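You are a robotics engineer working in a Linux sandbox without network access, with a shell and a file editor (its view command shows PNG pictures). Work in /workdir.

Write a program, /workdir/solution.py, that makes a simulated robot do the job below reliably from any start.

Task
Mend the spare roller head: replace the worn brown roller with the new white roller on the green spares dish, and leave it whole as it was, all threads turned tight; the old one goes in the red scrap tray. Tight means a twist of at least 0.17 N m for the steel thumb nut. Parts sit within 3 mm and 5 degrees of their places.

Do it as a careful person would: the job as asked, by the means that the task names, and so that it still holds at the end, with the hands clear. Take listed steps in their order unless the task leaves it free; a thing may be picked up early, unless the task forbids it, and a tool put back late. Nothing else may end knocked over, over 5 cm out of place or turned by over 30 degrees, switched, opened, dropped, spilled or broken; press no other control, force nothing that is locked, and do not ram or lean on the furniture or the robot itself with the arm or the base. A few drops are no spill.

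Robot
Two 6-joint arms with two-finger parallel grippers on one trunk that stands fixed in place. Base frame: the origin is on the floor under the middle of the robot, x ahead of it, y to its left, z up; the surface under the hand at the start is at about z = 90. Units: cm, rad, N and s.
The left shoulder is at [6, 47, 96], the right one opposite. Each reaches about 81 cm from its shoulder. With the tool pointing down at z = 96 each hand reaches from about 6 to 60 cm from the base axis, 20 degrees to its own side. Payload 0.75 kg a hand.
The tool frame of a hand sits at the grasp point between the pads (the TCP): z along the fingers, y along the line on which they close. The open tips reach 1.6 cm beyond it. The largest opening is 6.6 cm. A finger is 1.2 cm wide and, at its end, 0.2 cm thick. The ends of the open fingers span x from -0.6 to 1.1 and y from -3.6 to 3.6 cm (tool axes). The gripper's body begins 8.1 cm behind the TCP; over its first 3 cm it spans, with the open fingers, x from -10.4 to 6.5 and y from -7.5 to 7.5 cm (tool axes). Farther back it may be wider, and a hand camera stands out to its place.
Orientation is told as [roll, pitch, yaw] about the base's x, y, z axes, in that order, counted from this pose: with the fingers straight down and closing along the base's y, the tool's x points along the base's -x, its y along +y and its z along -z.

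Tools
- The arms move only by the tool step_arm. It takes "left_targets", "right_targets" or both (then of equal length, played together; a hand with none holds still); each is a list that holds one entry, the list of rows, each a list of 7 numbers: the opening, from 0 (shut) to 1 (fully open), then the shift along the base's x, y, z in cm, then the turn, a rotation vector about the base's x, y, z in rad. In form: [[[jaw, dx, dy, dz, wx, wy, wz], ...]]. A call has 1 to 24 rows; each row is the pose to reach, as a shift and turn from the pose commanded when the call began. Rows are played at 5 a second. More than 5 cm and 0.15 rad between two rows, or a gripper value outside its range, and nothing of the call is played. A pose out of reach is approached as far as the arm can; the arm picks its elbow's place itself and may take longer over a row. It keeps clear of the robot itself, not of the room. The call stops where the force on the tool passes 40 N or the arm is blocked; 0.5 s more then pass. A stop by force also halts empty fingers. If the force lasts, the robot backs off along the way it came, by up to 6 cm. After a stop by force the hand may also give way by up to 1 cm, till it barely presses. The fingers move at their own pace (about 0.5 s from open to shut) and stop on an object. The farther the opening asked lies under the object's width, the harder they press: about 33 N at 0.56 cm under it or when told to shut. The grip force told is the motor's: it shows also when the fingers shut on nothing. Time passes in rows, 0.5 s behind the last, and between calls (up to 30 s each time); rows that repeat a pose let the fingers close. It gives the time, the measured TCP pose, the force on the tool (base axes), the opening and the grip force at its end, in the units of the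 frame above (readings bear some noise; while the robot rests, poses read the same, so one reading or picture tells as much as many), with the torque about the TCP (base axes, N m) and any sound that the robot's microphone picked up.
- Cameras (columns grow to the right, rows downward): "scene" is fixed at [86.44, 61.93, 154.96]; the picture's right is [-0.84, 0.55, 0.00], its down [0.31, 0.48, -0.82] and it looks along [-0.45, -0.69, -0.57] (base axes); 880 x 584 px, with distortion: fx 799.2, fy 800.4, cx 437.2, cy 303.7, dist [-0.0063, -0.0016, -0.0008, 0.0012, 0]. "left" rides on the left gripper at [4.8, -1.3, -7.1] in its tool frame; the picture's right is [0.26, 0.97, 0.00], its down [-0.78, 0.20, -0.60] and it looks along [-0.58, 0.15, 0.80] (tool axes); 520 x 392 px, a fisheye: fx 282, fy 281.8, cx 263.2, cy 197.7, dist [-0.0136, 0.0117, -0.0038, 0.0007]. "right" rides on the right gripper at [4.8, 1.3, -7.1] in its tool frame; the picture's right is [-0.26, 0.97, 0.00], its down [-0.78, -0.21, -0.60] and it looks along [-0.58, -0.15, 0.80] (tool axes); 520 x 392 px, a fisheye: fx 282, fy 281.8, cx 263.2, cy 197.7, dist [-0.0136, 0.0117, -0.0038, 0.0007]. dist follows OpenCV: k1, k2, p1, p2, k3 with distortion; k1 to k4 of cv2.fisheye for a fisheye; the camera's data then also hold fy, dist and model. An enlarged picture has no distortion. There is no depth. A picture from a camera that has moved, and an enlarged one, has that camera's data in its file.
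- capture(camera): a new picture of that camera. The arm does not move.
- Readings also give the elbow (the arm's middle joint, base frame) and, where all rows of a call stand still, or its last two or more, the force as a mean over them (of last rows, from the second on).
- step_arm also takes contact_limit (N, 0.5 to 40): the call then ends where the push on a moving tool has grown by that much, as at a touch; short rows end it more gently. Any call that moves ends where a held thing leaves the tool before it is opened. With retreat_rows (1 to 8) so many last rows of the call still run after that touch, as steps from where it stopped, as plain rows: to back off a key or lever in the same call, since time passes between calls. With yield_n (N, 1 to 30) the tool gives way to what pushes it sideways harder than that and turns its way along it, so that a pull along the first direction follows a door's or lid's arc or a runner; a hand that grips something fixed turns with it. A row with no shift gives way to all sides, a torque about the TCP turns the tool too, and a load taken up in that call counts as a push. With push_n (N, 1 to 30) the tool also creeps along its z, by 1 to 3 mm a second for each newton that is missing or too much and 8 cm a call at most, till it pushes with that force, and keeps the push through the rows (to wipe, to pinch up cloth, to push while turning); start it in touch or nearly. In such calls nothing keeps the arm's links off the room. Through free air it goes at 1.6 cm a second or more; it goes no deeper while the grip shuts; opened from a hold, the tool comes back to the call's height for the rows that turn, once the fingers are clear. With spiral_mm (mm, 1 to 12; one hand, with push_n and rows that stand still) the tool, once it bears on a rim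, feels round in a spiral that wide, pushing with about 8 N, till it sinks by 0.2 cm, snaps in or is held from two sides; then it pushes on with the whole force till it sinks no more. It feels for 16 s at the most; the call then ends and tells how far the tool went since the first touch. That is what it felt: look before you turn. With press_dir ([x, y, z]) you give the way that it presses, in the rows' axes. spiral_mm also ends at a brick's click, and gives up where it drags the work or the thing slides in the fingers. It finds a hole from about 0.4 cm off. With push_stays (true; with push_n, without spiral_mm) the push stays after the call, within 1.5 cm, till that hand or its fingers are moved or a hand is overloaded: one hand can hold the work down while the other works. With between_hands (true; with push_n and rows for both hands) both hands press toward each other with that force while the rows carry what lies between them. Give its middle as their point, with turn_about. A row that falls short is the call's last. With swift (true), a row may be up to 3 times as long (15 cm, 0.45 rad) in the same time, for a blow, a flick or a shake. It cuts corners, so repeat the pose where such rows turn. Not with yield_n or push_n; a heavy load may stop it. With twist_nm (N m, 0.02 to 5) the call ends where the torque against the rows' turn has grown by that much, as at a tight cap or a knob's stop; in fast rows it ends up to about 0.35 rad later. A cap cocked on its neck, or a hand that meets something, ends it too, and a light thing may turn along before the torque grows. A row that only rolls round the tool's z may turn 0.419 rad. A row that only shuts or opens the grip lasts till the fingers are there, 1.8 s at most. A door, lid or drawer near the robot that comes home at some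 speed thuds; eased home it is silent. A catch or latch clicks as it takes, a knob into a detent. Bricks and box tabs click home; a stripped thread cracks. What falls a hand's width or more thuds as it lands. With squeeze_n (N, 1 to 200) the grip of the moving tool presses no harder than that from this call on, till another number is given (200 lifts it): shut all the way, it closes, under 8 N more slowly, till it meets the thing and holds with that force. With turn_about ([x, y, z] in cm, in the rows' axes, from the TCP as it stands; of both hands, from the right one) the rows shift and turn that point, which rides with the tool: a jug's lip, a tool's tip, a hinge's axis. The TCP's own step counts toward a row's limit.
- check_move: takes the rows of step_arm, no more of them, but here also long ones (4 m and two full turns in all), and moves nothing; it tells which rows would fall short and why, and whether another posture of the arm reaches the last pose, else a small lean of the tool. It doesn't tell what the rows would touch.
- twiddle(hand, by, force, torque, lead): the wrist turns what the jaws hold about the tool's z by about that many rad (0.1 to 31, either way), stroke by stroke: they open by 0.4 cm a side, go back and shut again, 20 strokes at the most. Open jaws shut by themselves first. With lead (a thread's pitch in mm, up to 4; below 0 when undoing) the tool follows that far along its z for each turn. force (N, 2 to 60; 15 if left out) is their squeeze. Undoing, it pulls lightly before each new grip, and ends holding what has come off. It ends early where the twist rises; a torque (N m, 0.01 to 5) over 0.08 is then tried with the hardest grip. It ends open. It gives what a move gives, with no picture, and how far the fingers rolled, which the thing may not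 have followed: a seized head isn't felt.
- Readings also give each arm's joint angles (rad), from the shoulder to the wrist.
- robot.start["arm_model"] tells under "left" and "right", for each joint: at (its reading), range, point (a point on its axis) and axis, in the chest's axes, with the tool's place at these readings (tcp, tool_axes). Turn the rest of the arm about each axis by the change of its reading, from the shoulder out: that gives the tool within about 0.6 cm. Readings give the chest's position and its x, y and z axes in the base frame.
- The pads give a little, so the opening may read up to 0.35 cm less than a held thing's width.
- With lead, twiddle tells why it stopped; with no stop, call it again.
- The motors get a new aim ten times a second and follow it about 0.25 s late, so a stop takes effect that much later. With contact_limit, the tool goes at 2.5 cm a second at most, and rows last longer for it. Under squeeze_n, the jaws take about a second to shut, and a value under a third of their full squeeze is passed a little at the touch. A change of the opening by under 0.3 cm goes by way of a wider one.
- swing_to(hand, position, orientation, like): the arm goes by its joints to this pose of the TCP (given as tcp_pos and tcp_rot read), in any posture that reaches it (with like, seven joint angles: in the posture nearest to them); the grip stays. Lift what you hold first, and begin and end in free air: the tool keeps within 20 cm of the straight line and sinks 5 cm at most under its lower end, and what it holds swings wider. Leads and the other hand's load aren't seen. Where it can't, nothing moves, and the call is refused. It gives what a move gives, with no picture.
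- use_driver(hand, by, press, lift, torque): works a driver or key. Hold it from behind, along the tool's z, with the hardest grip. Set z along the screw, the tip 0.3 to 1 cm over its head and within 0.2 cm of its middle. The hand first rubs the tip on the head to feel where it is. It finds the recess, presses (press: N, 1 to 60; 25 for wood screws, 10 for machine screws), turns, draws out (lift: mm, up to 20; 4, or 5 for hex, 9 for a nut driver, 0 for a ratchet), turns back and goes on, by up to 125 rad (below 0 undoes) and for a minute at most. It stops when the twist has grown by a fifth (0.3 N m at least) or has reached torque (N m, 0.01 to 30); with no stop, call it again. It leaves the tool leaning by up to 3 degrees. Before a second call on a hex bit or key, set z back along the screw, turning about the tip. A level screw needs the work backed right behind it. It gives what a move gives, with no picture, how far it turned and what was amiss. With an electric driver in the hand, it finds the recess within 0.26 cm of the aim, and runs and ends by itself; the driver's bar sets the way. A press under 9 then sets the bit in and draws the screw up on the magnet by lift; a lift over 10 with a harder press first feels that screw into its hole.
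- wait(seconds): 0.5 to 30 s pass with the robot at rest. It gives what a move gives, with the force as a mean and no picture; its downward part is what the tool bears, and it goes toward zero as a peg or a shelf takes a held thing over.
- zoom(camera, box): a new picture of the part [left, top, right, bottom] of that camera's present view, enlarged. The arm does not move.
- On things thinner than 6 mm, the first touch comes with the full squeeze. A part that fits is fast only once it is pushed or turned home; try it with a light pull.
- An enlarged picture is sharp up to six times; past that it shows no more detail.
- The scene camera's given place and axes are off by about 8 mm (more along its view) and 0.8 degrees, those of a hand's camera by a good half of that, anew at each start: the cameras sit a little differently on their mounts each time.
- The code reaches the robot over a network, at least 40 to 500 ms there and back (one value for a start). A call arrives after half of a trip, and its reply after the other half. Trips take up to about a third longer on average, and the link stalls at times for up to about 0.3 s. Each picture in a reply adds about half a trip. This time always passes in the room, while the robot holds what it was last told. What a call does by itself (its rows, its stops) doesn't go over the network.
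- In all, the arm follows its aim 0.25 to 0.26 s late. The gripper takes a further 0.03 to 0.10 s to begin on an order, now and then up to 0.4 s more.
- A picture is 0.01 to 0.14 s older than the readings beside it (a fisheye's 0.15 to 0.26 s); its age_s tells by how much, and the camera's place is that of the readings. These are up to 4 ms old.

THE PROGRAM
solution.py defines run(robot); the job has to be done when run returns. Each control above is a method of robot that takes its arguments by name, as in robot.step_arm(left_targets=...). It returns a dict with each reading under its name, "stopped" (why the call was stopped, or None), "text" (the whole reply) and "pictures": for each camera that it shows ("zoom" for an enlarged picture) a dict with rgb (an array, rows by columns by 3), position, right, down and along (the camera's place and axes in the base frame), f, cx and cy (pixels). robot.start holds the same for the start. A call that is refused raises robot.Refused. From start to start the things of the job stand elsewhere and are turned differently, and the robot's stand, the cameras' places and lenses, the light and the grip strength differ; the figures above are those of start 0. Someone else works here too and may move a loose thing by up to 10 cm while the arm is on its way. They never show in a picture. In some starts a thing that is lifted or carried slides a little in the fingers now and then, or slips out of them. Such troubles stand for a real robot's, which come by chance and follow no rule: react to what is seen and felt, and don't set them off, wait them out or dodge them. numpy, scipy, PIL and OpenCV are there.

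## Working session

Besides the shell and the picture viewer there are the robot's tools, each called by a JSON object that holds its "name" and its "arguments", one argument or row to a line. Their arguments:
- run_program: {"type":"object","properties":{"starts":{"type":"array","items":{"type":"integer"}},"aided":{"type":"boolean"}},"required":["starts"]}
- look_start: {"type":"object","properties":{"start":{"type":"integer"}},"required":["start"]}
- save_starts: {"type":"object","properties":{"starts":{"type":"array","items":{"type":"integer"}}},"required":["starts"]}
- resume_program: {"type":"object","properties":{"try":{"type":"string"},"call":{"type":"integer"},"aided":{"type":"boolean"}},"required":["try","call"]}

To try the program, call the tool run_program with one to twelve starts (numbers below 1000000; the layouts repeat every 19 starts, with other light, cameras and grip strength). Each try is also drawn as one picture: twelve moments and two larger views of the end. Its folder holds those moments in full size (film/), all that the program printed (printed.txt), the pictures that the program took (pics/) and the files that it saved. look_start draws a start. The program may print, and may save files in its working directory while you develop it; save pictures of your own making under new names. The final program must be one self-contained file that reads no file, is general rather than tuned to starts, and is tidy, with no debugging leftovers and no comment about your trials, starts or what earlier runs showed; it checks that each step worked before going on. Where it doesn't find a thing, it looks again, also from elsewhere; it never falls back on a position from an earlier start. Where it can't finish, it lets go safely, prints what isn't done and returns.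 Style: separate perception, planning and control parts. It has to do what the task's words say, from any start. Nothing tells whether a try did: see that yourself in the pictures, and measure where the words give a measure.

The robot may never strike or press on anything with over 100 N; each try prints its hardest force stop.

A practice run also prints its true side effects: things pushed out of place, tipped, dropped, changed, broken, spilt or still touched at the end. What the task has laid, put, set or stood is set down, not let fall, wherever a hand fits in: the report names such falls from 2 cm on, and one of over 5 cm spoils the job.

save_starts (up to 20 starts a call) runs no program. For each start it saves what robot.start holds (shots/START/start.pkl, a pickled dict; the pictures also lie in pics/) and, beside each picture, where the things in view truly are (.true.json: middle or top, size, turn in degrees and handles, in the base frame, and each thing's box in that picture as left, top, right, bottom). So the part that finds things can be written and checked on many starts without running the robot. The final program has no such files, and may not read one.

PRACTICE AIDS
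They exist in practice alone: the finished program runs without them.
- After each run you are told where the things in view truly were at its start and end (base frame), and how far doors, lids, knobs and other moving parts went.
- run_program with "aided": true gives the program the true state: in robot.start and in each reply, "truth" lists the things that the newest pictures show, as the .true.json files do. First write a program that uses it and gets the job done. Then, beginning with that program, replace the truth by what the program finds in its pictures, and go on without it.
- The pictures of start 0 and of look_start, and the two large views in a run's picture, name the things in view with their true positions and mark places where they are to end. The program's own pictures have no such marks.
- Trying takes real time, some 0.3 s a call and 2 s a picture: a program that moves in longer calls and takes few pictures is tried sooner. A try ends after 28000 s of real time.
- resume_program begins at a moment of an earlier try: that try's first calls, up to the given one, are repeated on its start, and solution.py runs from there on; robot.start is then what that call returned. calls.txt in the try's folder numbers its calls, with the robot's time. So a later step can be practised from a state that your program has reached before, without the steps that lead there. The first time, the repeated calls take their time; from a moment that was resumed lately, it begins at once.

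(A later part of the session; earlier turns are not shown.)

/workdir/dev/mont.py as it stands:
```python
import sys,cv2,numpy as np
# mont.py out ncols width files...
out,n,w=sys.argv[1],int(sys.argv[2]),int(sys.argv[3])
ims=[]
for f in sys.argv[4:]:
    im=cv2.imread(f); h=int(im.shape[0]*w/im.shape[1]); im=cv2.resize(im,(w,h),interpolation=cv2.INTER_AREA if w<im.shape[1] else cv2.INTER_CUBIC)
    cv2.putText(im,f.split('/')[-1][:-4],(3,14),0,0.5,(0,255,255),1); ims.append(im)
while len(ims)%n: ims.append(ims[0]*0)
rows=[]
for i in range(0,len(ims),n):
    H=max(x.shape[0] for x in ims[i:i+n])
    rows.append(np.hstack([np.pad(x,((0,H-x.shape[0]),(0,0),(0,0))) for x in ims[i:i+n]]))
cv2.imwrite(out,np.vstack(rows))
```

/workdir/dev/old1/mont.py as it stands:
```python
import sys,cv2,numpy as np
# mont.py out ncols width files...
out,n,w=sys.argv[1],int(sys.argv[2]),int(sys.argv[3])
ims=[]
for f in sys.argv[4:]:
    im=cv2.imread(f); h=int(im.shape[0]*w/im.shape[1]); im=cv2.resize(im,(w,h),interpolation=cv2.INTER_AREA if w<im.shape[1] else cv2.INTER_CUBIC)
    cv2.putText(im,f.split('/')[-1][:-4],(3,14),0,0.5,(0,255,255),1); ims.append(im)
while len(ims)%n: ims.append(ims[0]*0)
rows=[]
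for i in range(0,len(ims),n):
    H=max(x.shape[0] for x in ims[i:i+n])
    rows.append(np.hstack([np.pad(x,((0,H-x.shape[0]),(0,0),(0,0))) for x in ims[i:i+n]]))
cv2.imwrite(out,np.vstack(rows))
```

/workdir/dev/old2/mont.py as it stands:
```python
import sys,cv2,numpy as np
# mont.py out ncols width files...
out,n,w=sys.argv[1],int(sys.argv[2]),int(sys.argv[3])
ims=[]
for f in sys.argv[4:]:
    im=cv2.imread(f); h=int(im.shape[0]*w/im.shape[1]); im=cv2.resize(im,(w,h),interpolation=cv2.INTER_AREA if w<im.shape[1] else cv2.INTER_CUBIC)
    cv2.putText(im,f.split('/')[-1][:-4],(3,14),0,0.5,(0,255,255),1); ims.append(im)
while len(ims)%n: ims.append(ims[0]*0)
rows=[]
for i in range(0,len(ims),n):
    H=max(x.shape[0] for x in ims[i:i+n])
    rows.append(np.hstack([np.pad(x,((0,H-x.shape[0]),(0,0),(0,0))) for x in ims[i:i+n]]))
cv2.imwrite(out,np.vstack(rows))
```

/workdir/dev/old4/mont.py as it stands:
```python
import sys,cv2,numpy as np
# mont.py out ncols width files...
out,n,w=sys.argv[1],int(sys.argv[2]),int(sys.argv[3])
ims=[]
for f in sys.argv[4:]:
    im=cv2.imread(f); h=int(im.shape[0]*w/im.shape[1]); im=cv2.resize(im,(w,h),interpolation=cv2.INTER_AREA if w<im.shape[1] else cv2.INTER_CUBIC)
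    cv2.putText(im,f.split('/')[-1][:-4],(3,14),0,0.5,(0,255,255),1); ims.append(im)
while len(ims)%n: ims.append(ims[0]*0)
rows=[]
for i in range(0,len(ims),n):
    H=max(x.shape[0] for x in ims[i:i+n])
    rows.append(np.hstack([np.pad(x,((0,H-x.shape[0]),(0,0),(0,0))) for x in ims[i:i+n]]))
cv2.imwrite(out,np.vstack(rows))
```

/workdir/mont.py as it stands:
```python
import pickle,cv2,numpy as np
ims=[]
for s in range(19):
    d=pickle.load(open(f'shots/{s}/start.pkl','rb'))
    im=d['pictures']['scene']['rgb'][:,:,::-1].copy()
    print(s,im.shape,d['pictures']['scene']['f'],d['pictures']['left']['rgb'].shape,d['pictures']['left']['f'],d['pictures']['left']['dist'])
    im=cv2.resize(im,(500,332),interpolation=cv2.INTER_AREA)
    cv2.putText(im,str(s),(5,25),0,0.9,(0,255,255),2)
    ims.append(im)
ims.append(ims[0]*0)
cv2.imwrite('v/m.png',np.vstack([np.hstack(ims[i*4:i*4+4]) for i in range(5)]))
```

View /workdir/v/s58b.png

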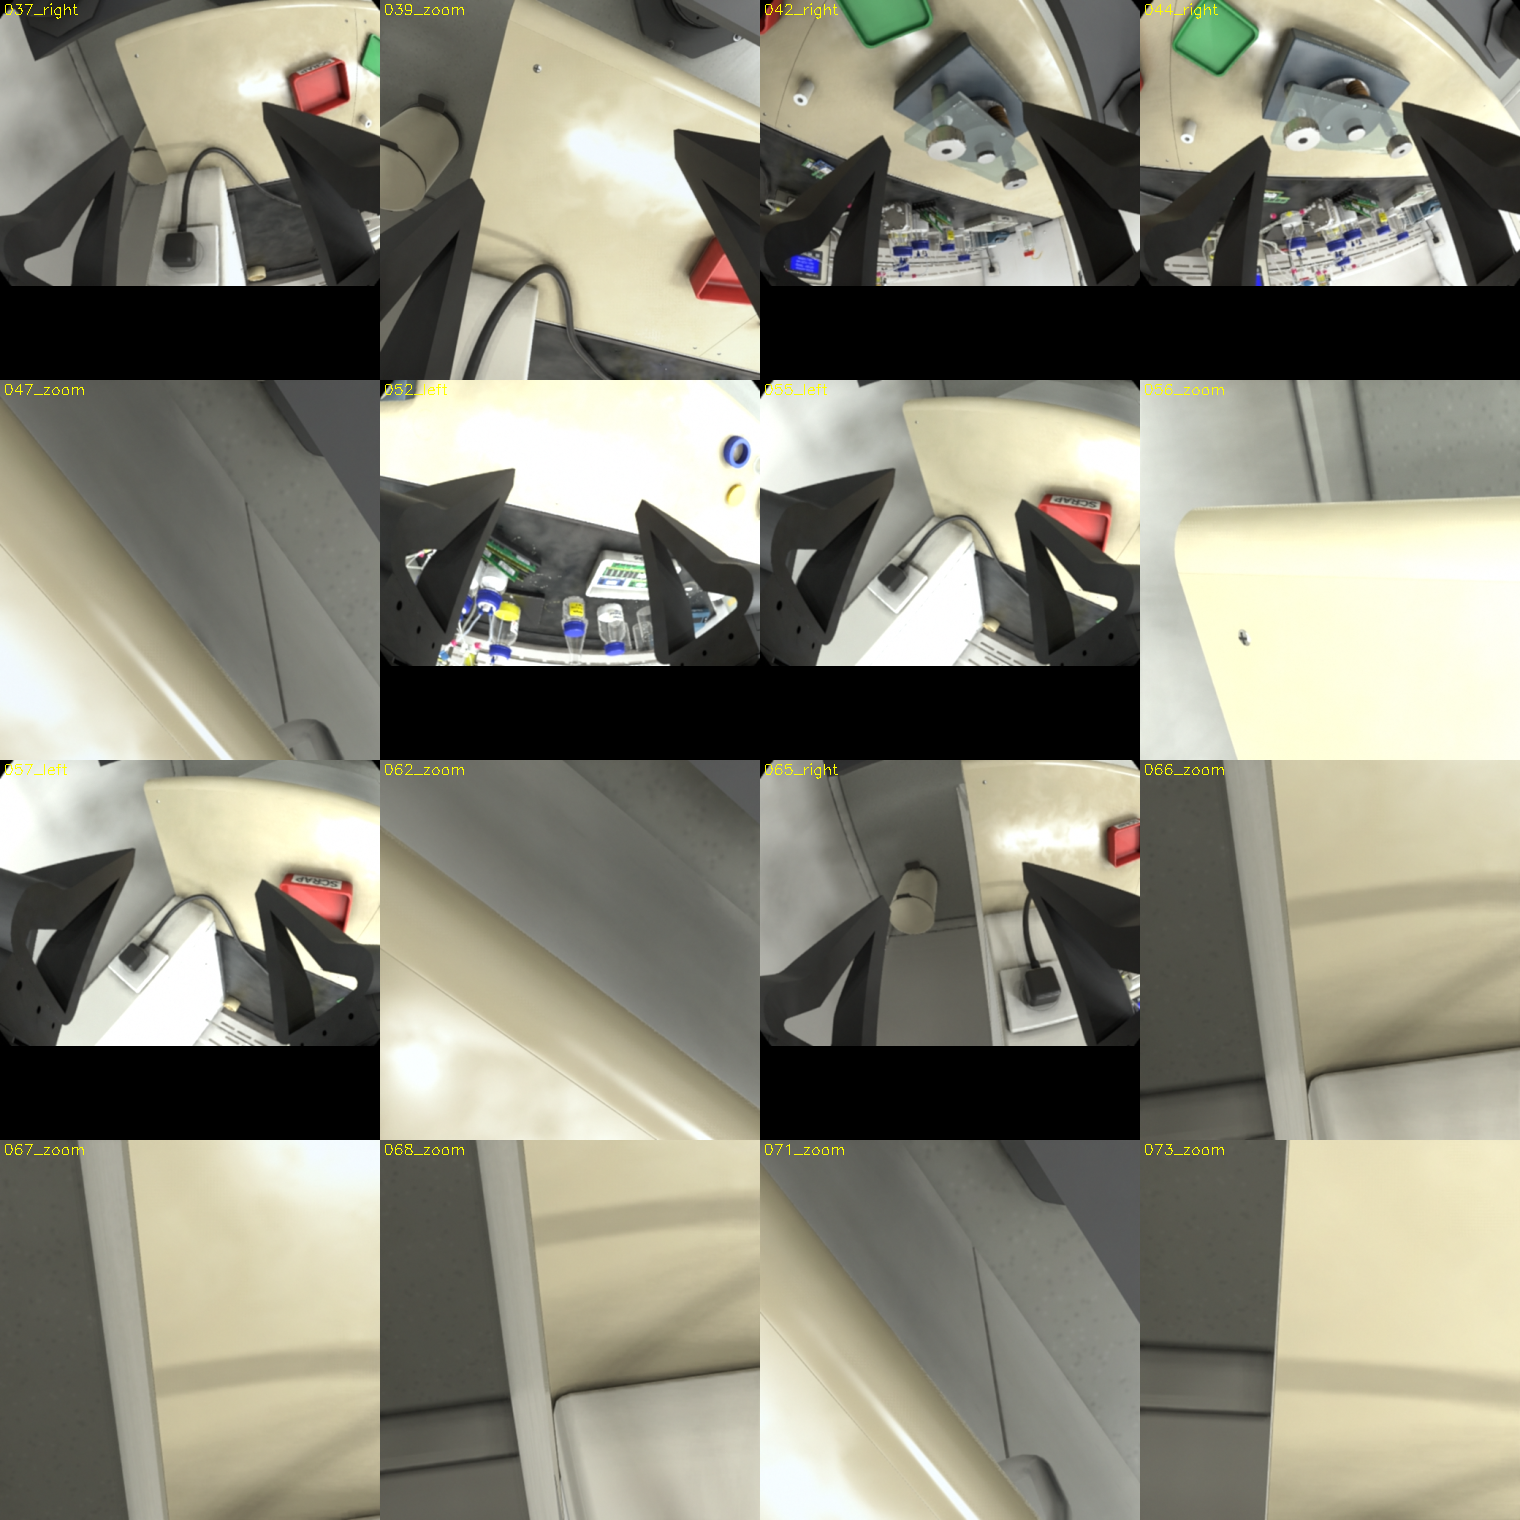

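```bash
cd /workdir; ls runs | grep start58; P=runs/040_start58/pics; Q=$(ls -d runs/03*_start58)/pics; ls $Q | grep png | head -40 | tr '\n' ' '; python dev/mont.py v/s58c.png 4 380 $P/019_left.png $P/020_zoom.png $P/021_zoom.png $P/023_zoom.png $P/024_left.png $P/026_left.png $P/029_left.png $P/031_left.png $P/033_left.png  $P/078_left.png $P/079_zoom.png $P/251_zoom.png; cat dev/dbg.py; cat $P/073_zoom.json
```

```text
038_start58
040_start58
000_left.png 000_right.png 000_scene.png 004_left.png 007_left.png 009_zoom.png 012_left.png 014_left.png 016_left.png 019_left.png 020_zoom.png 021_zoom.png 023_zoom.png 025_left.png 028_left.png 030_left.png 032_left.png 036_right.png 038_zoom.png 041_right.png 043_right.png 046_zoom.png 051_left.png 054_left.png 055_zoom.png 056_zoom.png 061_right.png 062_zoom.png 064_zoom.png 065_zoom.png 068_zoom.png 070_zoom.png 075_left.png 076_zoom.png 121_zoom.png 124_left.png 125_zoom.png 131_zoom.png 134_left.png 135_zoom.png import json,glob,pickle,sys,os
def say(*a): pass
for f in sorted(glob.glob('/workdir/dev/m[0-9]*.py')): exec(compile(open(f).read(),f,'exec'))
def loadpic(path):
    d=json.load(open(path[:-4]+'.json')); d['rgb']=cv2.imread(path)[:,:,::-1]; return Picture(d)
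def overlay(pic,items,scale=2,spacing=0.08):
    im=cv2.resize(pic.rgb[:,:,::-1],None,fx=scale,fy=scale,interpolation=cv2.INTER_CUBIC).copy()
    cols=[(0,0,255),(0,255,0),(255,0,255),(255,128,0),(0,255,255)]
    for k,(solids,place,others) in enumerate(items):
        p,t,g=visible_edges(solids,place,others,spacing)
        px=pic.project(apply(place,p)); px=px[pic.contains(px,0)]
        q=np.round((px+.5)*scale-.5).astype(int)
        q=q[(q[:,0]<im.shape[1])&(q[:,1]<im.shape[0])]
        im[q[:,1],q[:,0]]=cols[k%5]
        if scale>=2:
            q=q[(q[:,0]<im.shape[1]-1)&(q[:,1]<im.shape[0]-1)]
            im[q[:,1]+1,q[:,0]]=cols[k%5]; im[q[:,1],q[:,0]+1]=cols[k%5]; im[q[:,1]+1,q[:,0]+1]=cols[k%5]
    return im
def grid(ims,n,w=None):
    if w: ims=[cv2.resize(i,(w,int(i.shape[0]*w/i.shape[1])),interpolation=cv2.INTER_AREA) for i in ims]
    W=max(i.shape[1] for i in ims); ims=list(ims)
    while len(ims)%n: ims.append(ims[0]*0)
    rows=[]
    for i in range(0,len(ims),n):
        H=max(x.shape[0] for x in ims[i:i+n])
        rows.append(np.hstack([np.pad(x,((0,H-x.shape[0]),(0,W-x.shape[1]),(0,0))) for x in ims[i:i+n]]))
    return np.vstack(rows)
np.set_printoptions(precision=3,suppress=True,linewidth=160)
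def _ss(self,d):
    self.__dict__.update(d)
    if "tones" not in d: self.rgb=cv2.imdecode(d["rgb"],1); retone(self,self.contrast)
def retone(p,c): p.tones=c*cv2.GaussianBlur(np.sqrt(p.rgb.astype(np.float32)+8),(0,0),0.7); return p
Picture.__setstate__=_ss
def _vss(self,s):
    if isinstance(s,dict): self.__dict__.update(s)
    else: self.__init__(*s)
View.__setstate__=_vss
class _U(pickle.Unpickler):
    def persistent_load(self,p): return None if p=='R' else globals()[p[1:]]
def records(run,names=None,only=None):
    f=open('/workdir/runs/%s/fits.pkl'%run,'rb')
    while True:
        try: r=_U(f).load()
        except EOFError: return
        if (names is None or r['name'] in names) and (only is None or r['n'] in only): r['run']=run; yield r
def ck(run,i): return _U(open('/workdir/runs/%s/ck_%d.pkl'%(run,i),'rb')).load()
def show(r,scale=1):
    a=r['args']; pic=a[0] if isinstance(a[0],Picture) else a[0].picture
    res=r['res']; items=[]
    if r['name']=='tinted_places': items=[(cover_shape(),inverse(a[0].camera)@p,[]) for p in res]
    elif r['name'].startswith('likely'): items=[(a[1].shape(),inverse(a[0].camera)@p,[]) for p in res]
    elif r['name']=='fit_part' and not isinstance(a[0],Picture): items=[(a[1].shape(),res.place,a[0].others)]
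    elif r['name'] in('fit_part','fit_on_seat','fit_load'): items=[(a[1].shape(),res.place,a[-1])]
    elif r['name']=='fit_head': items=[(a[1],res.place if res else a[2],a[-1])]
    elif r['name']=='find_tray' and res is not None: items=[(tray_shape(),inverse(a[0].camera)@res,a[0].others)]
    elif r['name']=='find_head' and res is not None: items=[(a[1],inverse(a[0].camera)@res,a[0].others)]
    im=overlay(pic,items,2,0.1); im=cv2.resize(im,None,fx=scale/2,fy=scale/2,interpolation=cv2.INTER_AREA)
    cv2.putText(im,'%s #%d %s %s'%(r['run'][-7:],r['n'],r['name'],'%.2f'%res.support if hasattr(res,'support') else ''),(3,14),0,0.5,(0,255,255),1); return im
def showall(specs,out='/workdir/v/a.png',n=4,w=400):
    ims=[show(r) for run,ns in specs for r in records(run,only=ns)]
    cv2.imwrite(out,grid(ims,n,w))
Part.__setstate__=lambda s,d:(s.__dict__.update(failed_grips=[]),s.__dict__.update(d),s.__dict__.update(rims=np.concatenate([p for so in s.shape() for p,_ in so.samples(UP,0.1)])))[0]
{"position": [23.08, -37.41, 109.9], "right": [-0.0801, 0.9965, 0.023], "down": [0.7751, 0.0478, 0.6301], "along": [0.6268, 0.0683, -0.7762], "f": 1584.7, "cx": 267.1, "cy": 141.2, "age_s": 0.202}
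```

View /workdir/v/s58c.png

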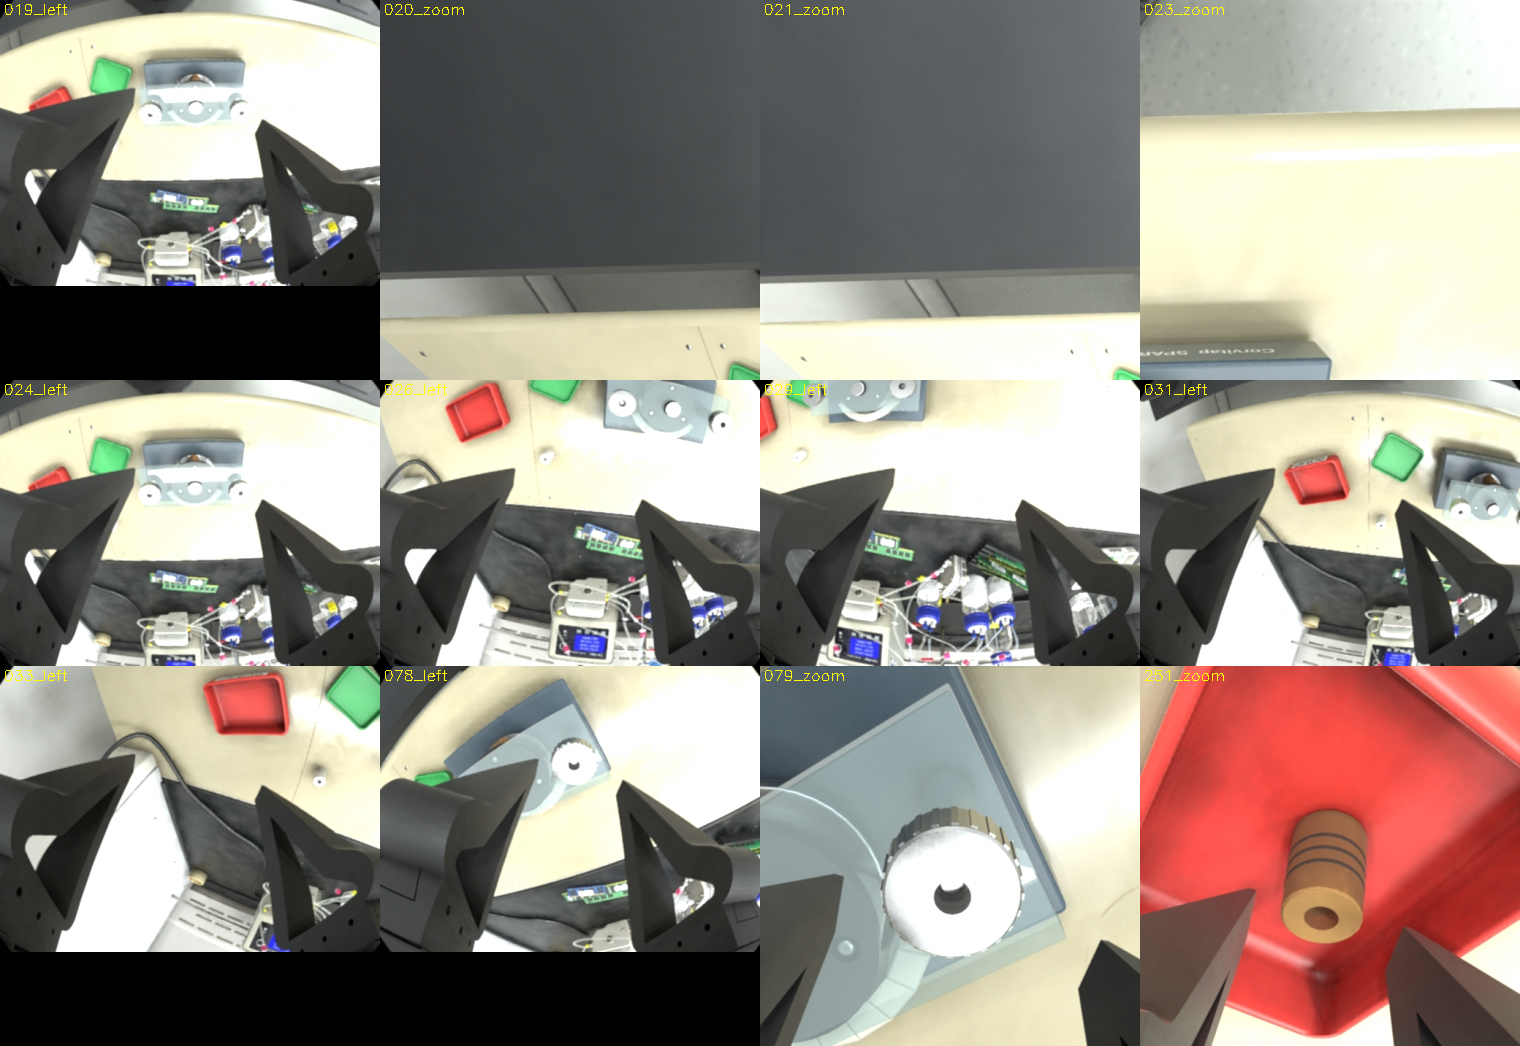

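```bash
cd /workdir; sed -n 395,930p solution.py
```

```text
        leans = [tilt * turn(UP * azimuth)[0] for tilt in np.arange(0, self.most_tilt + 0.1, step)
                 for azimuth in np.linspace(0, 2 * np.pi, int(2 * np.pi * abs(np.sin(tilt)) / step) + 1, False)]
        yaws = turned(centred, self.turn_period, 1.0 / self.radius) if self.most_tilt < 1 else [centred]
        return [pose(rotation=turn(lean)) @ yawed for lean in leans for yawed in yaws]

    def perches(self):
        """Poses, in the head's frame, like those in which the part may have come to rest on the head."""
        return [pose(UP * height) @ attitude for height in np.arange(1.8, 9.5, 1.8) for attitude in self.attitudes()]

    def aligned(self, place, other):
        """A pose of the part that looks the same as `place` and is as near to `other` as can be."""
        if self.most_tilt < np.pi and place[:3, 2] @ (other[:3, 2] + 0.3 * UP) < 0:
            place = place @ pose(UP * self.height, TOOL_DOWN)
        angle = yaw_of(inverse(place) @ other)
        return place @ upright(0, 0, 0, angle - (wrap(angle, self.turn_period) if self.turn_period else 0))


class Nut(Part):
    name, shape = "thumb nut", staticmethod(nut_shape)
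    radius, height, seat_z, entry_z = 1.25, 1.6, NUT_SEAT, STUD_TOP
    top_grip, side_grip = (0.9, 2.45), (1.06, 2.45)
    tilts, loose_tilts = (0, np.pi / 2, np.pi), (0.15, 0.3, 1.85)
    undone = 0.0  # how far it has been screwed up its stud, by the count of the wrist's turns


class Cover(Part):
    name, shape = "cover", staticmethod(cover_shape)
    radius, height, seat_z, entry_z = 7.1, 0.9, COVER_SEAT, STUD_TOP
    top_grip, side_grip = (0.55, 5.4), (0.45, 5.4)
    tilts, loose_tilts = (0,), ()
    turn_period, contrast, grain, most_tilt = np.pi, 2.5, 0.3, 0.9
    grip_offsets = (0, -2, 2, -3.5, 3.5, -5, 5)

    def perches(self):
        return [raised(yawed, height) @ pose(rotation=turn((dip, 0, 0))) for dip in (-0.2, 0, 0.2)
                for height in np.linspace(COVER_SEAT, STUD_TOP, 3) for yawed in turned(np.eye(4), np.pi, 0.07)]


class Plate(Part):
    name, shape = "rotor plate", staticmethod(plate_shape)
    radius, height, seat_z, entry_z = 2.9, 1.9, PLATE_SEAT, PIN_TOP
    top_grip, side_grip = (1.2, 1.6), (0.3, 5.8)
    tilts, loose_tilts = (0, 2.57, np.pi), (0.5, 1.0, 1.2)
    turn_period, grain = 2 * np.pi / 3, 0.13


class Roller(Part):
    name, shape = "roller", staticmethod(roller_shape)
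    radius, height, seat_z, entry_z = 0.8, 2.2, ROLLER_SEAT, PIN_TOP
    top_grip, side_grip = (1.2, 1.6), (1.1, 1.6)
    tilts, loose_tilts = (0, np.pi / 2), (0.15, 0.3)
    contrast, most_tilt, may_be = 1.5, np.pi / 2, staticmethod(is_white)


# ======================================================================================
# Perception: pictures, and fitting a shape's edges to them
# ======================================================================================


class Picture:
    """One picture with its lens; `place` is the camera's pose as the robot reads it."""

    def __init__(self, data, contrast=1.0):
        self.rgb = np.ascontiguousarray(data["rgb"])
        self.height, self.width = self.rgb.shape[:2]
        self.focal = np.array([data["f"], data.get("fy", data["f"])], float)
        self.centre = np.array([data["cx"], data["cy"]], float) - 0.5
        self.model, self.dist = data.get("model"), data.get("dist")
        axes = Rotation.from_matrix(np.c_[data["right"], data["down"], data["along"]]).as_matrix()
        self.place = pose(data["position"], axes)
        self.tones = contrast * cv2.GaussianBlur(np.sqrt(self.rgb.astype(np.float32) + 8), (0, 0), 0.7)

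    def project(self, points):
        """Pixels of points that are given in the camera's frame."""
        xy, depth = points[..., :2], points[..., 2:]
        if self.model == "fisheye":
            radius = np.linalg.norm(xy, axis=-1, keepdims=True) + 1e-12
            angle = np.arctan2(radius, depth)
            flat = xy / radius * angle * np.polyval([*self.dist[::-1], 1], np.minimum(angle, 1.4) ** 2)
        else:
            flat = xy / np.maximum(depth, 1e-3)
            if self.model == "radial":
                k1, k2, p1, p2, k3 = self.dist
                u, v = flat[..., 0].clip(-2, 2), flat[..., 1].clip(-2, 2)
                r2 = u * u + v * v
                gain = 1 + r2 * (k1 + r2 * (k2 + r2 * k3))
                flat = np.stack([u * gain + 2 * p1 * u * v + p2 * (r2 + 2 * u * u),
                                 v * gain + p1 * (r2 + 2 * v * v) + 2 * p2 * u * v], -1)
        return flat * self.focal + self.centre

    def rays(self, pixels):
        """Unit sight lines, in the camera's frame, through pixels."""
        flat = (np.asarray(pixels, float) - self.centre) / self.focal
        if self.model != "fisheye":
            return unit(np.concatenate([flat, np.ones_like(flat[..., :1])], -1))
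        bent = np.linalg.norm(flat, axis=-1, keepdims=True)
        angle = bent
        for _ in range(4):
            angle = bent / np.polyval([*self.dist[::-1], 1], angle ** 2)
        return np.concatenate([unit(flat) * np.sin(angle), np.cos(angle)], -1)

    def contains(self, pixels, border=3):
        inside = (pixels >= border).all(-1) & (pixels < np.array([self.width, self.height]) - border).all(-1)
        if self.model == "fisheye":
            inside &= np.linalg.norm((pixels - self.centre) / self.focal, axis=-1) < 1.0
        return inside

    def sample(self, image, pixels):
        grid = pixels.astype(np.float32)
        return cv2.remap(image, grid[..., 0], grid[..., 1], cv2.INTER_LINEAR, borderMode=cv2.BORDER_REPLICATE)

    def glare(self, rays):
        """How much is overexposed where some sight lines point."""
        return (self.sample(self.rgb, self.project(rays)) > 250).mean()

    def edge_lines(self, place, points, tangents):
        """Pixels and unit normals of a body's edge points."""
        pixels = self.project(apply(place, points))
        along = unit(self.project(apply(place, points + 0.01 * tangents)) - pixels)
        return pixels, along[:, ::-1] * (1, -1)

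    def edge_profiles(self, pixels, normals, reach):
        """How much of an edge lies at each step along each normal, from 0 to 1, and exactly where."""
        steps = np.arange(-reach - 2, reach + 3)
        line = pixels[:, None] + steps[None, :, None] * normals[:, None]
        along = normals[:, None, ::-1] * (1, -1)
        strips = [self.sample(self.tones, line + k * along) for k in (-1.5, 0, 1.5)]
        mean = sum(strips) / 3
        across = np.linalg.norm(mean[:, 2:] - mean[:, :-2], axis=-1) / 2
        lengthwise = np.linalg.norm(strips[2] - strips[0], axis=-1)[:, 1:-1] / 3
        before, here, after = across[:, :-2], across[:, 1:-1], across[:, 2:]
        clean = np.maximum(here - 1.5 * lengthwise[:, 1:-1], 0)
        strength = clean ** 2 / (clean ** 2 + 0.2 ** 2) * ((here >= before) & (here > after))
        shift = (before - after) / np.minimum(2 * (before - 2 * here + after), -1e-6)
        return strength, steps[2:-2] + shift.clip(-0.5, 0.5)


NORMALS = np.array([(np.cos(angle), np.sin(angle)) for angle in np.arange(8) * np.pi / 8])


class Fit:
    """A body's pose in the camera's frame; `support` is the share of its edges that was found."""

    def __init__(self, place, support, count, covariance):
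        self.place, self.support, self.count, self.covariance = place, support, count, covariance
        self.merit = (support - 0.25) * count


def support_of(found, counts, normals, limit):
    """The share of some edge points that is found, but at most `limit` times that share in any one direction.

    So a straight line does not pass for a part. The first axis of `found` runs over groups of `counts` points.
    """
    weights = (NORMALS @ normals.T) ** 2
    weights = (weights / (weights @ counts + 1e-9)[:, None]).astype(found.dtype)
    return np.minimum(found.sum(0) / int(counts.sum()), limit * np.tensordot(weights, found, 1).min(0))


def fit_edges(picture, solids, place, prior, spread, others=(), reach=0.02, spacing=0.2):
    """Refine a body's pose in the camera's frame from a picture.

    `spread` is how far the pose may lie from `prior`, as six standard deviations in the body's
    frame or as a covariance; `reach` is the angle of view within which edges are first sought.
    """
    spread, finest = np.asarray(spread, float), 0.8
    stiffness = np.diag(spread ** -2) if spread.ndim == 1 else np.linalg.inv(spread)
    for sigma in [*np.geomspace(max(reach / 2 * picture.focal[0], finest), finest, 5), finest]:
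        points, tangents, groups = visible_edges(solids, place, others, spacing)
        pixels, normals = picture.edge_lines(place, points, tangents)
        seen = picture.contains(pixels)
        if not seen.any():
            return Fit(prior, 0.0, 0, np.linalg.inv(stiffness))
        points, pixels, normals, groups = points[seen], pixels[seen], normals[seen], groups[seen]
        strength, offsets = picture.edge_profiles(pixels, normals, int(2.5 * sigma + 2))
        share = 1 / np.sqrt(np.bincount(groups)[groups])
        for _ in range(3):
            now = picture.project(apply(place, points))
            moved = [picture.project(apply(place @ nudge(1e-4 * axis), points)) for axis in np.eye(6)]
            slope = np.stack([((m - now) * normals).sum(1) * 1e4 for m in moved], 1)
            misses = offsets - ((now - pixels) * normals).sum(1)[:, None]
            belief = strength * np.exp(-0.5 * (misses / sigma) ** 2)
            total = belief.sum(1)
            miss = (belief * misses).sum(1) / (total + 1e-9)
            weight = total / (total + 0.15) * share / sigma ** 2
            matrix = stiffness + slope.T @ (slope * weight[:, None])
            gradient = slope.T @ (weight * miss) - stiffness @ as_vector(inverse(prior) @ place)
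            place = place @ nudge(np.linalg.solve(matrix, gradient))
    found = (strength * np.exp(-0.5 * (misses / (1.5 * sigma)) ** 2)).max(1)
    return Fit(place, support_of(found, np.ones(len(found)), normals, 3), len(points), np.linalg.inv(matrix))


def edge_maps(picture, blur):
    """For each of eight directions, how near every pixel is to an edge with that normal."""
    dx, dy = (cv2.Sobel(picture.tones, cv2.CV_32F, *order) / 8 for order in ((1, 0), (0, 1)))
    xx, xy, yy = (cv2.blur((a * b).sum(-1), (3, 3)) for a, b in ((dx, dx), (dx, dy), (dy, dy)))
    maps = []
    for c, s in NORMALS:
        across, lengthwise = c * c * xx + 2 * c * s * xy + s * s * yy, s * s * xx - 2 * c * s * xy + c * c * yy
        clean = np.maximum(across - 4 * lengthwise, 0).astype(np.float32)
        maps.append(cv2.GaussianBlur(clean / (cv2.dilate(clean, np.ones((3, 3))) + 0.25 ** 2), (0, 0), blur))
    return maps


def search_edges(picture, solids, guesses, doubt, others=(), keep=6, spacing=0.35, blur=1.5, up=None, mask=1.0):
    """Slide each guessed pose over the picture, by up to `doubt` across the view; return the likeliest poses.

    With `up`, the vertical in the camera's frame, the body keeps its height; else it swings about the camera.
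    Edges count only where `mask` is 1.
    """
    pad = 160
    maps = [np.pad(m * mask, pad) for m in edge_maps(picture, blur)]
    found = []
    for place in guesses:
        points, tangents, _ = visible_edges(solids, place, others, spacing)
        pixels, normals = picture.edge_lines(place, points, tangents)
        seen = picture.contains(pixels)
        if seen.sum() < 8:
            continue
        middle = apply(place, points[seen].mean(0))
        span = min(int(picture.focal[0] * doubt / np.linalg.norm(middle)) + 1, pad)
        size = 2 * span + 1
        bins = np.round(np.arctan2(normals[seen, 1], normals[seen, 0]) * 8 / np.pi).astype(int) % 8
        sums = np.zeros((8, size, size), np.float32)
        for (u, v), k in zip(np.round(pixels[seen]).astype(int) + pad - span, bins):
            sums[k] += maps[k][v:v + size, u:u + size]
        score = len(bins) * support_of(sums, np.bincount(bins, minlength=8), NORMALS, 1.5)
        for _ in range(2):
            row, column = np.unravel_index(score.argmax(), score.shape)
            ray = picture.rays(picture.project(middle) + (column - span, row - span))
            if up is None:
                slide = pose(rotation=turn(np.cross(unit(middle), ray)))
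            else:
                slide = pose(ray * (middle @ up) / min(ray @ up, -0.05) - middle)
            found.append((score[row, column], seen.sum(), slide @ place))
            cv2.circle(score, (int(column), int(row)), 6, 0, -1)
    usual = 0.7 * max([count for _, count, _ in found], default=0)
    best, apart = [], 0.05 if up is None else 0.6
    for _, _, place in sorted(found, key=lambda item: -item[0] / max(item[1], usual)):
        if len(best) < keep and all(np.abs(place - other).max() > apart for other in best):
            best.append(place)
    return best


def best_fit(fits):
    return max(fits, key=lambda fit: fit.support, default=Fit(np.eye(4), 0.0, 0, np.eye(6)))


def fit_fingers(picture, guess):
    """The tool's pose in its camera's frame, from the outline of the open fingers."""
    shape = finger_shape(FULL_OPENING)
    guesses = [raised(guess, depth) for depth in np.arange(-2.4, 2.5, 0.4)]
    spread = (0.7, 0.7, 1.0, 0.007, 0.007, 0.007)
    return best_fit(fit_edges(picture, shape, place, guess, spread, reach=0.03, spacing=0.08)
                    for place in search_edges(picture, shape, guesses, 1.2, keep=5, spacing=0.15))


def fit_head(picture, solids, guess, pivot, others):
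    """The head's pose near a guess; an error of the arm's reading turns the view about `pivot`."""
    spread = (2, 2, 2, 0.1, 0.1, 0.1)
    fit = fit_edges(picture, solids, guess, guess, spread, others)
    if fit.support < 0.45:
        turns = np.stack(np.meshgrid(*[(-0.06, 0, 0.06)] * 3), -1).reshape(-1, 3)
        guesses = [guess @ pose(pivot, turn(vector)) @ pose(-pivot) for vector in turns]
        fit = best_fit([fit] + [fit_edges(picture, solids, place, guess, spread, others, reach=0.04)
                                for place in search_edges(picture, solids, guesses, 1.8, others, keep=4)])
    return fit if fit.support > 0.35 and fit.merit > 55 else None


def fit_resting(picture, shape, guess, up, others):
    """The pose of a body that rests on a level surface; `up` is the vertical in the camera's frame."""
    axis = guess[:3, :3].T @ up
    vertical, level = np.outer(axis, axis), np.eye(3) - np.outer(axis, axis)
    spread = block_diag(level + 0.25 ** 2 * vertical, 0.01 ** 2 * level + 0.25 ** 2 * vertical)
    return fit_edges(picture, shape, guess, guess, spread, others, spacing=0.08)


def fit_leaning(picture, shape, guess, others):
    """The pose of a body that may lean in any way, at any height."""
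    return fit_edges(picture, shape, guess, guess, (1, 1, 1, 0.15, 0.15, 0.15), others, spacing=0.08)


def fit_on_seat(picture, part, seat, others):
    """The pose of a part somewhere on its pins or stud."""
    guesses = [seat @ pose(UP * rise) for rise in np.arange(0, part.entry_z - part.seat_z + 0.1, 0.25)]
    spread = (0.05, 0.05, 0.15, 0.004, 0.004, 0.004)
    return best_fit(fit_edges(picture, part.shape(), guess, guess, spread, others, reach=0.012, spacing=0.08)
                    for guess in guesses)


def fit_load(picture, part, hold, mount, others):
    """The pose of a part between the fingers, where it may have slid or swivelled from the pose `hold`."""
    shape, guess = part.shape(), mount @ hold
    spread = (0.3, 0.3, 0.2, 0.03, 0.03, 0.05)
    fit = fit_edges(picture, shape, guess, guess, spread, others, reach=0.04, spacing=0.08)
    if fit.support < 0.55:
        guesses = [mount @ pose(PAD + UP * slide, turn((0, swivel, 0))) @ pose(-PAD) @ hold
                   for swivel in np.arange(-0.36, 0.4, 0.09) for slide in (-0.3, 0, 0.3, 0.6)]
        other = best_fit(fit_edges(picture, shape, place, place, spread, others, spacing=0.08)
                         for place in search_edges(picture, shape, guesses, 0.7, others, keep=5, spacing=0.1))
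        fit = other if other.support > fit.support + 0.08 else fit
    return fit


def colour_of(picture, part, place, others):
    """The median colour of what shows of a part, or None if it is hidden."""
    points = visible_edges(part.shape(), place, others, 0.1)[0]
    pixels = picture.project(apply(place, 0.75 * points + 0.25 * UP * part.height / 2))
    pixels = pixels[picture.contains(pixels)]
    return np.median(picture.sample(picture.rgb, pixels[None])[0], axis=0) if len(pixels) > 20 else None


# ======================================================================================
# Perception: the bench as seen from above, and the search for things on it
# ======================================================================================

CELL = 0.4
CELLS = np.stack(np.meshgrid(np.arange(14, 72, CELL), np.arange(-56, 68, CELL), [BENCH_Z], indexing="ij"), -1)[:, :, 0]


def share_near(mask, radius):
    """For each cell, the share of the cells around it that the mask holds."""
    steps = np.arange(-int(radius / CELL), int(radius / CELL) + 1) * CELL
    kernel = (np.hypot(steps, steps[:, None]) <= radius).astype(np.float32)
    return cv2.filter2D(mask.astype(np.float32), -1, kernel / kernel.sum(), borderType=cv2.BORDER_CONSTANT)


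def cell_of(points):
    return tuple(((points - CELLS[0, 0])[..., :2] / CELL).round().astype(int).clip(0, np.array(CELLS.shape[:2]) - 1).T)


def distance_to(point):
    return np.linalg.norm(CELLS[..., :2] - np.asarray(point)[:2], axis=-1)


def peaks(score, least, apart, most):
    """The cells, best first and some way apart, where a score exceeds `least`."""
    found = []
    while len(found) < most and score.max() > least:
        found.append(CELLS[np.unravel_index(score.argmax(), score.shape)])
        score = np.where(distance_to(found[-1]) < apart, -np.inf, score)
    return found


def surrounded_by(mask, margin):
    """The cells within a margin of a mask's convex hull."""
    inside = np.zeros(mask.shape, np.uint8)
    if mask.any():
        cv2.fillConvexPoly(inside, cv2.convexHull(cv2.findNonZero(mask.astype(np.uint8))), 1)
    return share_near(inside, margin) > 0.001


def largest_patch(mask):
    labels = cv2.connectedComponents(mask.astype(np.uint8))[1]
    return mask & (labels == np.bincount(labels[mask], minlength=1).argmax())


def is_red(rgb):
    red, green, blue = np.moveaxis(rgb.astype(np.float32), -1, 0)
    return (red > 1.5 * green) & (red > 1.5 * blue) & (red > 70)


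class View:
    """A picture taken from the pose `camera`, laid out on the bench's cells; `others` may hide things in it."""

    def __init__(self, picture, camera, others):
        self.picture, self.camera, self.others = picture, camera, others
        points = apply(inverse(camera), CELLS)
        pixels = picture.project(points)
        near = picture.contains(pixels) & (np.linalg.norm(points, axis=-1) < 1.8 * (camera[2, 3] - BENCH_Z))
        self.seen = near.copy()
        self.seen[near] = self.in_sight(points[near])
        self.colours = picture.sample(cv2.GaussianBlur(picture.rgb, (0, 0), 0.8), pixels)
        self.vivid = self.colours.min(-1) < 0.55 * self.colours.max(-1)
        self.bare, self.tinted = (self.seen & cells for cells in self.bench_colours())

    def in_sight(self, points):
        """Which of some points in the camera's frame nothing known hides."""
        free = np.ones(len(points), bool)
        for solids, place, margin in self.others:
            back = inverse(place)
            free &= ~hidden(apply(back, points), back[:3, 3], solids, margin)
        return free

    def unexplained(self, level):
        """A mask of the pixels that show neither a known body's edge nor what of it stands above a level."""
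        picture, size = self.picture, (self.picture.width, self.picture.height)
        grid = np.stack(np.meshgrid(*(np.arange(1.5, side, 4) for side in size)), -1)
        rays = picture.rays(grid)
        fall = np.maximum(-rays @ self.camera[2, :3], 0.1)
        free = self.in_sight((rays * (self.camera[2, 3] - level) / fall[..., None]).reshape(-1, 3)).reshape(fall.shape)
        free &= picture.contains(grid, 0) & (fall > 0.55)
        mask = cv2.erode(cv2.resize(free.astype(np.float32), size), np.ones((5, 5)))
        for solids, place, _ in self.others:
            pixels = picture.project(apply(place, visible_edges(solids, place, (), 0.1)[0]))
            for column, row in pixels[picture.contains(pixels)].round():
                cv2.circle(mask, (int(column), int(row)), 2, 0, -1)
        return mask

    def bench_colours(self):
        """Smooth cells with the hue of the large pale surface or glare on it; and those a little darker and bluer."""
        tones = np.log(self.colours.astype(np.float32) + 8)
        smooth = cv2.morphologyEx(tones, cv2.MORPH_GRADIENT, np.ones((3, 3))).max(-1) < 0.15
        pale = tones[self.seen & smooth & ~self.vivid & (self.colours.max(-1) > 120)]
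        if len(pale) < 100:
            return False, False
        warmth = pale[:, 0] - pale[:, 2]
        change = tones - np.median(pale[warmth >= np.median(warmth)], axis=0)
        bare = ((np.ptp(change, axis=-1) < 0.1) & (change.min(-1) > -0.5)) | (change.min(-1) > -0.04)
        red, green, blue = np.moveaxis(change, -1, 0)
        return smooth & bare, smooth & (-0.5 < red) & (red < -0.02) & (blue > red + 0.09) & (green > red + 0.025)

    def spots(self, wanted, step):
        """One point for each square of the bench that holds some wanted cells in view."""
        points = CELLS[wanted & self.seen]
        _, square, counts = np.unique(points // step, axis=0, return_inverse=True, return_counts=True)
        return [points[square.ravel() == k].mean(0) for k in np.flatnonzero(counts > 8)]

    def scan(self, shape, stances, wanted, step, keep, **options):
        """The likeliest poses, in the base frame, of a body on the wanted cells."""
        back = inverse(self.camera)
        guesses = [back @ pose(spot) @ stance for spot in self.spots(wanted, step) for stance in stances]
        places = search_edges(self.picture, shape, guesses, 0.7 * step, self.others, keep, up=back[:3, 2], **options)
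        return [self.camera @ place for place in places]


def find_head(view, solids):
    """The pose, in the base frame, of the head: a dull block with bare bench around it."""
    fits = []
    bench = view.seen & surrounded_by(share_near(view.bare, 2.0) > 0.9, 2.4)
    for middle in peaks(share_near(bench & ~view.bare & ~view.vivid, 4), 0.5, 10, 2):
        stances = turned(np.eye(4), np.pi, np.pi / 16)
        for block in view.scan(solids[:2], stances, distance_to(middle) < 4.5, 5.0, 3, spacing=0.5, blur=2.5):
            guesses = [inverse(view.camera) @ block @ upright(0, 0, 0, yaw) for yaw in (0, np.pi)]
            fits += [fit_head(view.picture, solids, guess, UP * BLOCK_TOP, view.others) for guess in guesses]
    best = max(filter(None, fits), key=lambda fit: fit.merit, default=None)
    return view.camera @ best.place if best and best.merit > 130 else None


def find_tray(view):
    """The pose, in the base frame, of a red box of the tray's size."""
    red, shape, best = is_red(view.colours) & view.seen, tray_shape(), None
    for place in view.scan(shape, turned(np.eye(4), np.pi, np.pi / 16), share_near(red, 2.0) > 0.7, 4.0, 3, blur=2.0):
        guess = inverse(view.camera) @ place
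        fit = fit_edges(view.picture, shape, guess, guess, (1, 1, 0.3, 0.01, 0.01, 0.2), view.others, reach=0.03)
        if fit.support > 0.45 and fit.count > 120 and (best is None or fit.support > best.support):
            best = fit
    if best is None:
        return None
    eye, seen = view.camera[:3, 3], view.camera @ best.place
    return upright(*(eye + (seen[:3, 3] - eye) * (eye[2] - BENCH_Z) / (eye[2] - seen[2, 3])), yaw_of(seen))


def spread_out(view, part, places, most, each=1):
    """The first few of some poses of a part, with no more than `each` on one line of sight."""
    eye, middles, kept = view.camera[:3, 3], np.zeros((0, 3)), []
    for place in places:
        middle = part.middle(place) - eye
        if len(kept) < most and (np.linalg.norm(np.cross(middles, unit(middle)), axis=1) < 1.2).sum() < each:
            middles = np.vstack([middles, middle])
            kept.append(place)
    return kept


def likely_places(view, part, bench):
    """Poses, in the base frame, at which a part may rest on the bench."""
    back, shape, mask = inverse(view.camera), part.shape(), view.unexplained(BENCH_Z + part.height)
    stances = [stance for tilt in part.tilts for stance in part.stances(tilt)]
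    found = view.scan(shape, stances, bench, 5.0, 200, spacing=0.15, blur=0.9, mask=mask)
    rough = spread_out(view, part, [place for place in found if bench[cell_of(part.middle(place))]], 15)
    fits = [fit_resting(view.picture, shape, back @ place, back[:3, 2], view.others) for place in rough]
    fits = [fit for fit in fits
            if fit.support > 0.4 and part.may_be(colour_of(view.picture, part, fit.place, view.others))]
    return spread_out(view, part, [view.camera @ fit.place for fit in sorted(fits, key=lambda fit: -fit.merit)], 3)


def tinted_places(view, bench):
    """Rough poses, in the base frame, of the clear cover: oblong patches that tint the bench."""
    tinted, places = view.tinted & (share_near(bench, 3.5) > 0.999), []
    tinted[tinted] = view.in_sight(apply(inverse(view.camera), CELLS[tinted]))
    tinted &= share_near(tinted, 0.8) > 0.6
    for middle in peaks(share_near(tinted, 3.0), 0.2, 10, 2):
        points = CELLS[tinted & (distance_to(middle) < 10)]
        across = np.linalg.eigh(np.cov(points[:, :2].T))[1][:, 0]
        places.append(upright(*points.mean(0), np.arctan2(across[1], across[0])))
    return places


def likely_perches(view, part, head, bodies):
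    """Poses, in the base frame, at which a part may lie on the head or lean on it."""
    back, shape = inverse(view.camera), part.shape()
    found = search_edges(view.picture, shape, [back @ head @ perch for perch in part.perches()], 9.0, keep=400,
                         spacing=2 * part.grain, blur=1.2, mask=view.unexplained(BENCH_Z + 10))

    def touching(places):
        places = [view.camera @ place for place in places]
        return [place for place in places if abs(room(part.outline(place), bodies).min()) < 0.9]

    rough = spread_out(view, part, touching(found), 60, 6)
    fits = [fit_leaning(view.picture, shape, back @ place, view.others) for place in rough]
    return spread_out(view, part, touching(fit.place for fit in sorted(fits, key=lambda fit: -fit.merit)), 4)


def fit_part(view, part, place, doubt):
    """The fit of a part within about `doubt` of a place in the base frame: posed as there, or else in any way."""
    picture, shape, others, back = view.picture, part.shape(), view.others, inverse(view.camera)
    middle, up, level = part.middle(place), back[:3, 2], part.lowest(place)
    level = BENCH_Z if level < BENCH_Z + 0.7 else level

    def found(guesses, keep, **options):
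        return search_edges(picture, shape, [back @ g for g in guesses], doubt, others, keep, part.grain, **options)

    def better(fit, other, lead):
        return other if other.support > fit.support + lead and other.count > 0.5 * fit.count else fit

    guesses = [back @ place, *found([place], 2, up=up)]
    fit = best_fit(fit_resting(picture, shape, guess, up, others) for guess in guesses)
    if fit.support < 0.7:
        spot = pose((*middle[:2], level))
        guesses = [guess for tilt in part.tilts for guess in found([spot @ s for s in part.stances(tilt)], 3, up=up)]
        other = best_fit(fit_resting(picture, shape, guess, up, others) for guess in guesses)
        fit = better(fit, other, 0.03)
    if fit.support < (0.62 if level == BENCH_Z and tilt_of(place) < 0.08 and not part.lost else 0.72):
        leaning = [pose(middle) @ attitude for attitude in part.attitudes()]
        guesses = found([raised(guess, max(BENCH_Z - part.lowest(guess), 0)) for guess in leaning], 6)
        other = best_fit(fit_leaning(picture, shape, guess, others) for guess in [fit.place, *guesses])
        if part.lowest(view.camera @ other.place) > BENCH_Z - 0.8:
            fit = better(fit, other, 0.08)
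    return fit


# ======================================================================================
# Perception: what is known of the scene, and how a hand's camera keeps it up to date
# ======================================================================================


class Scene:
```

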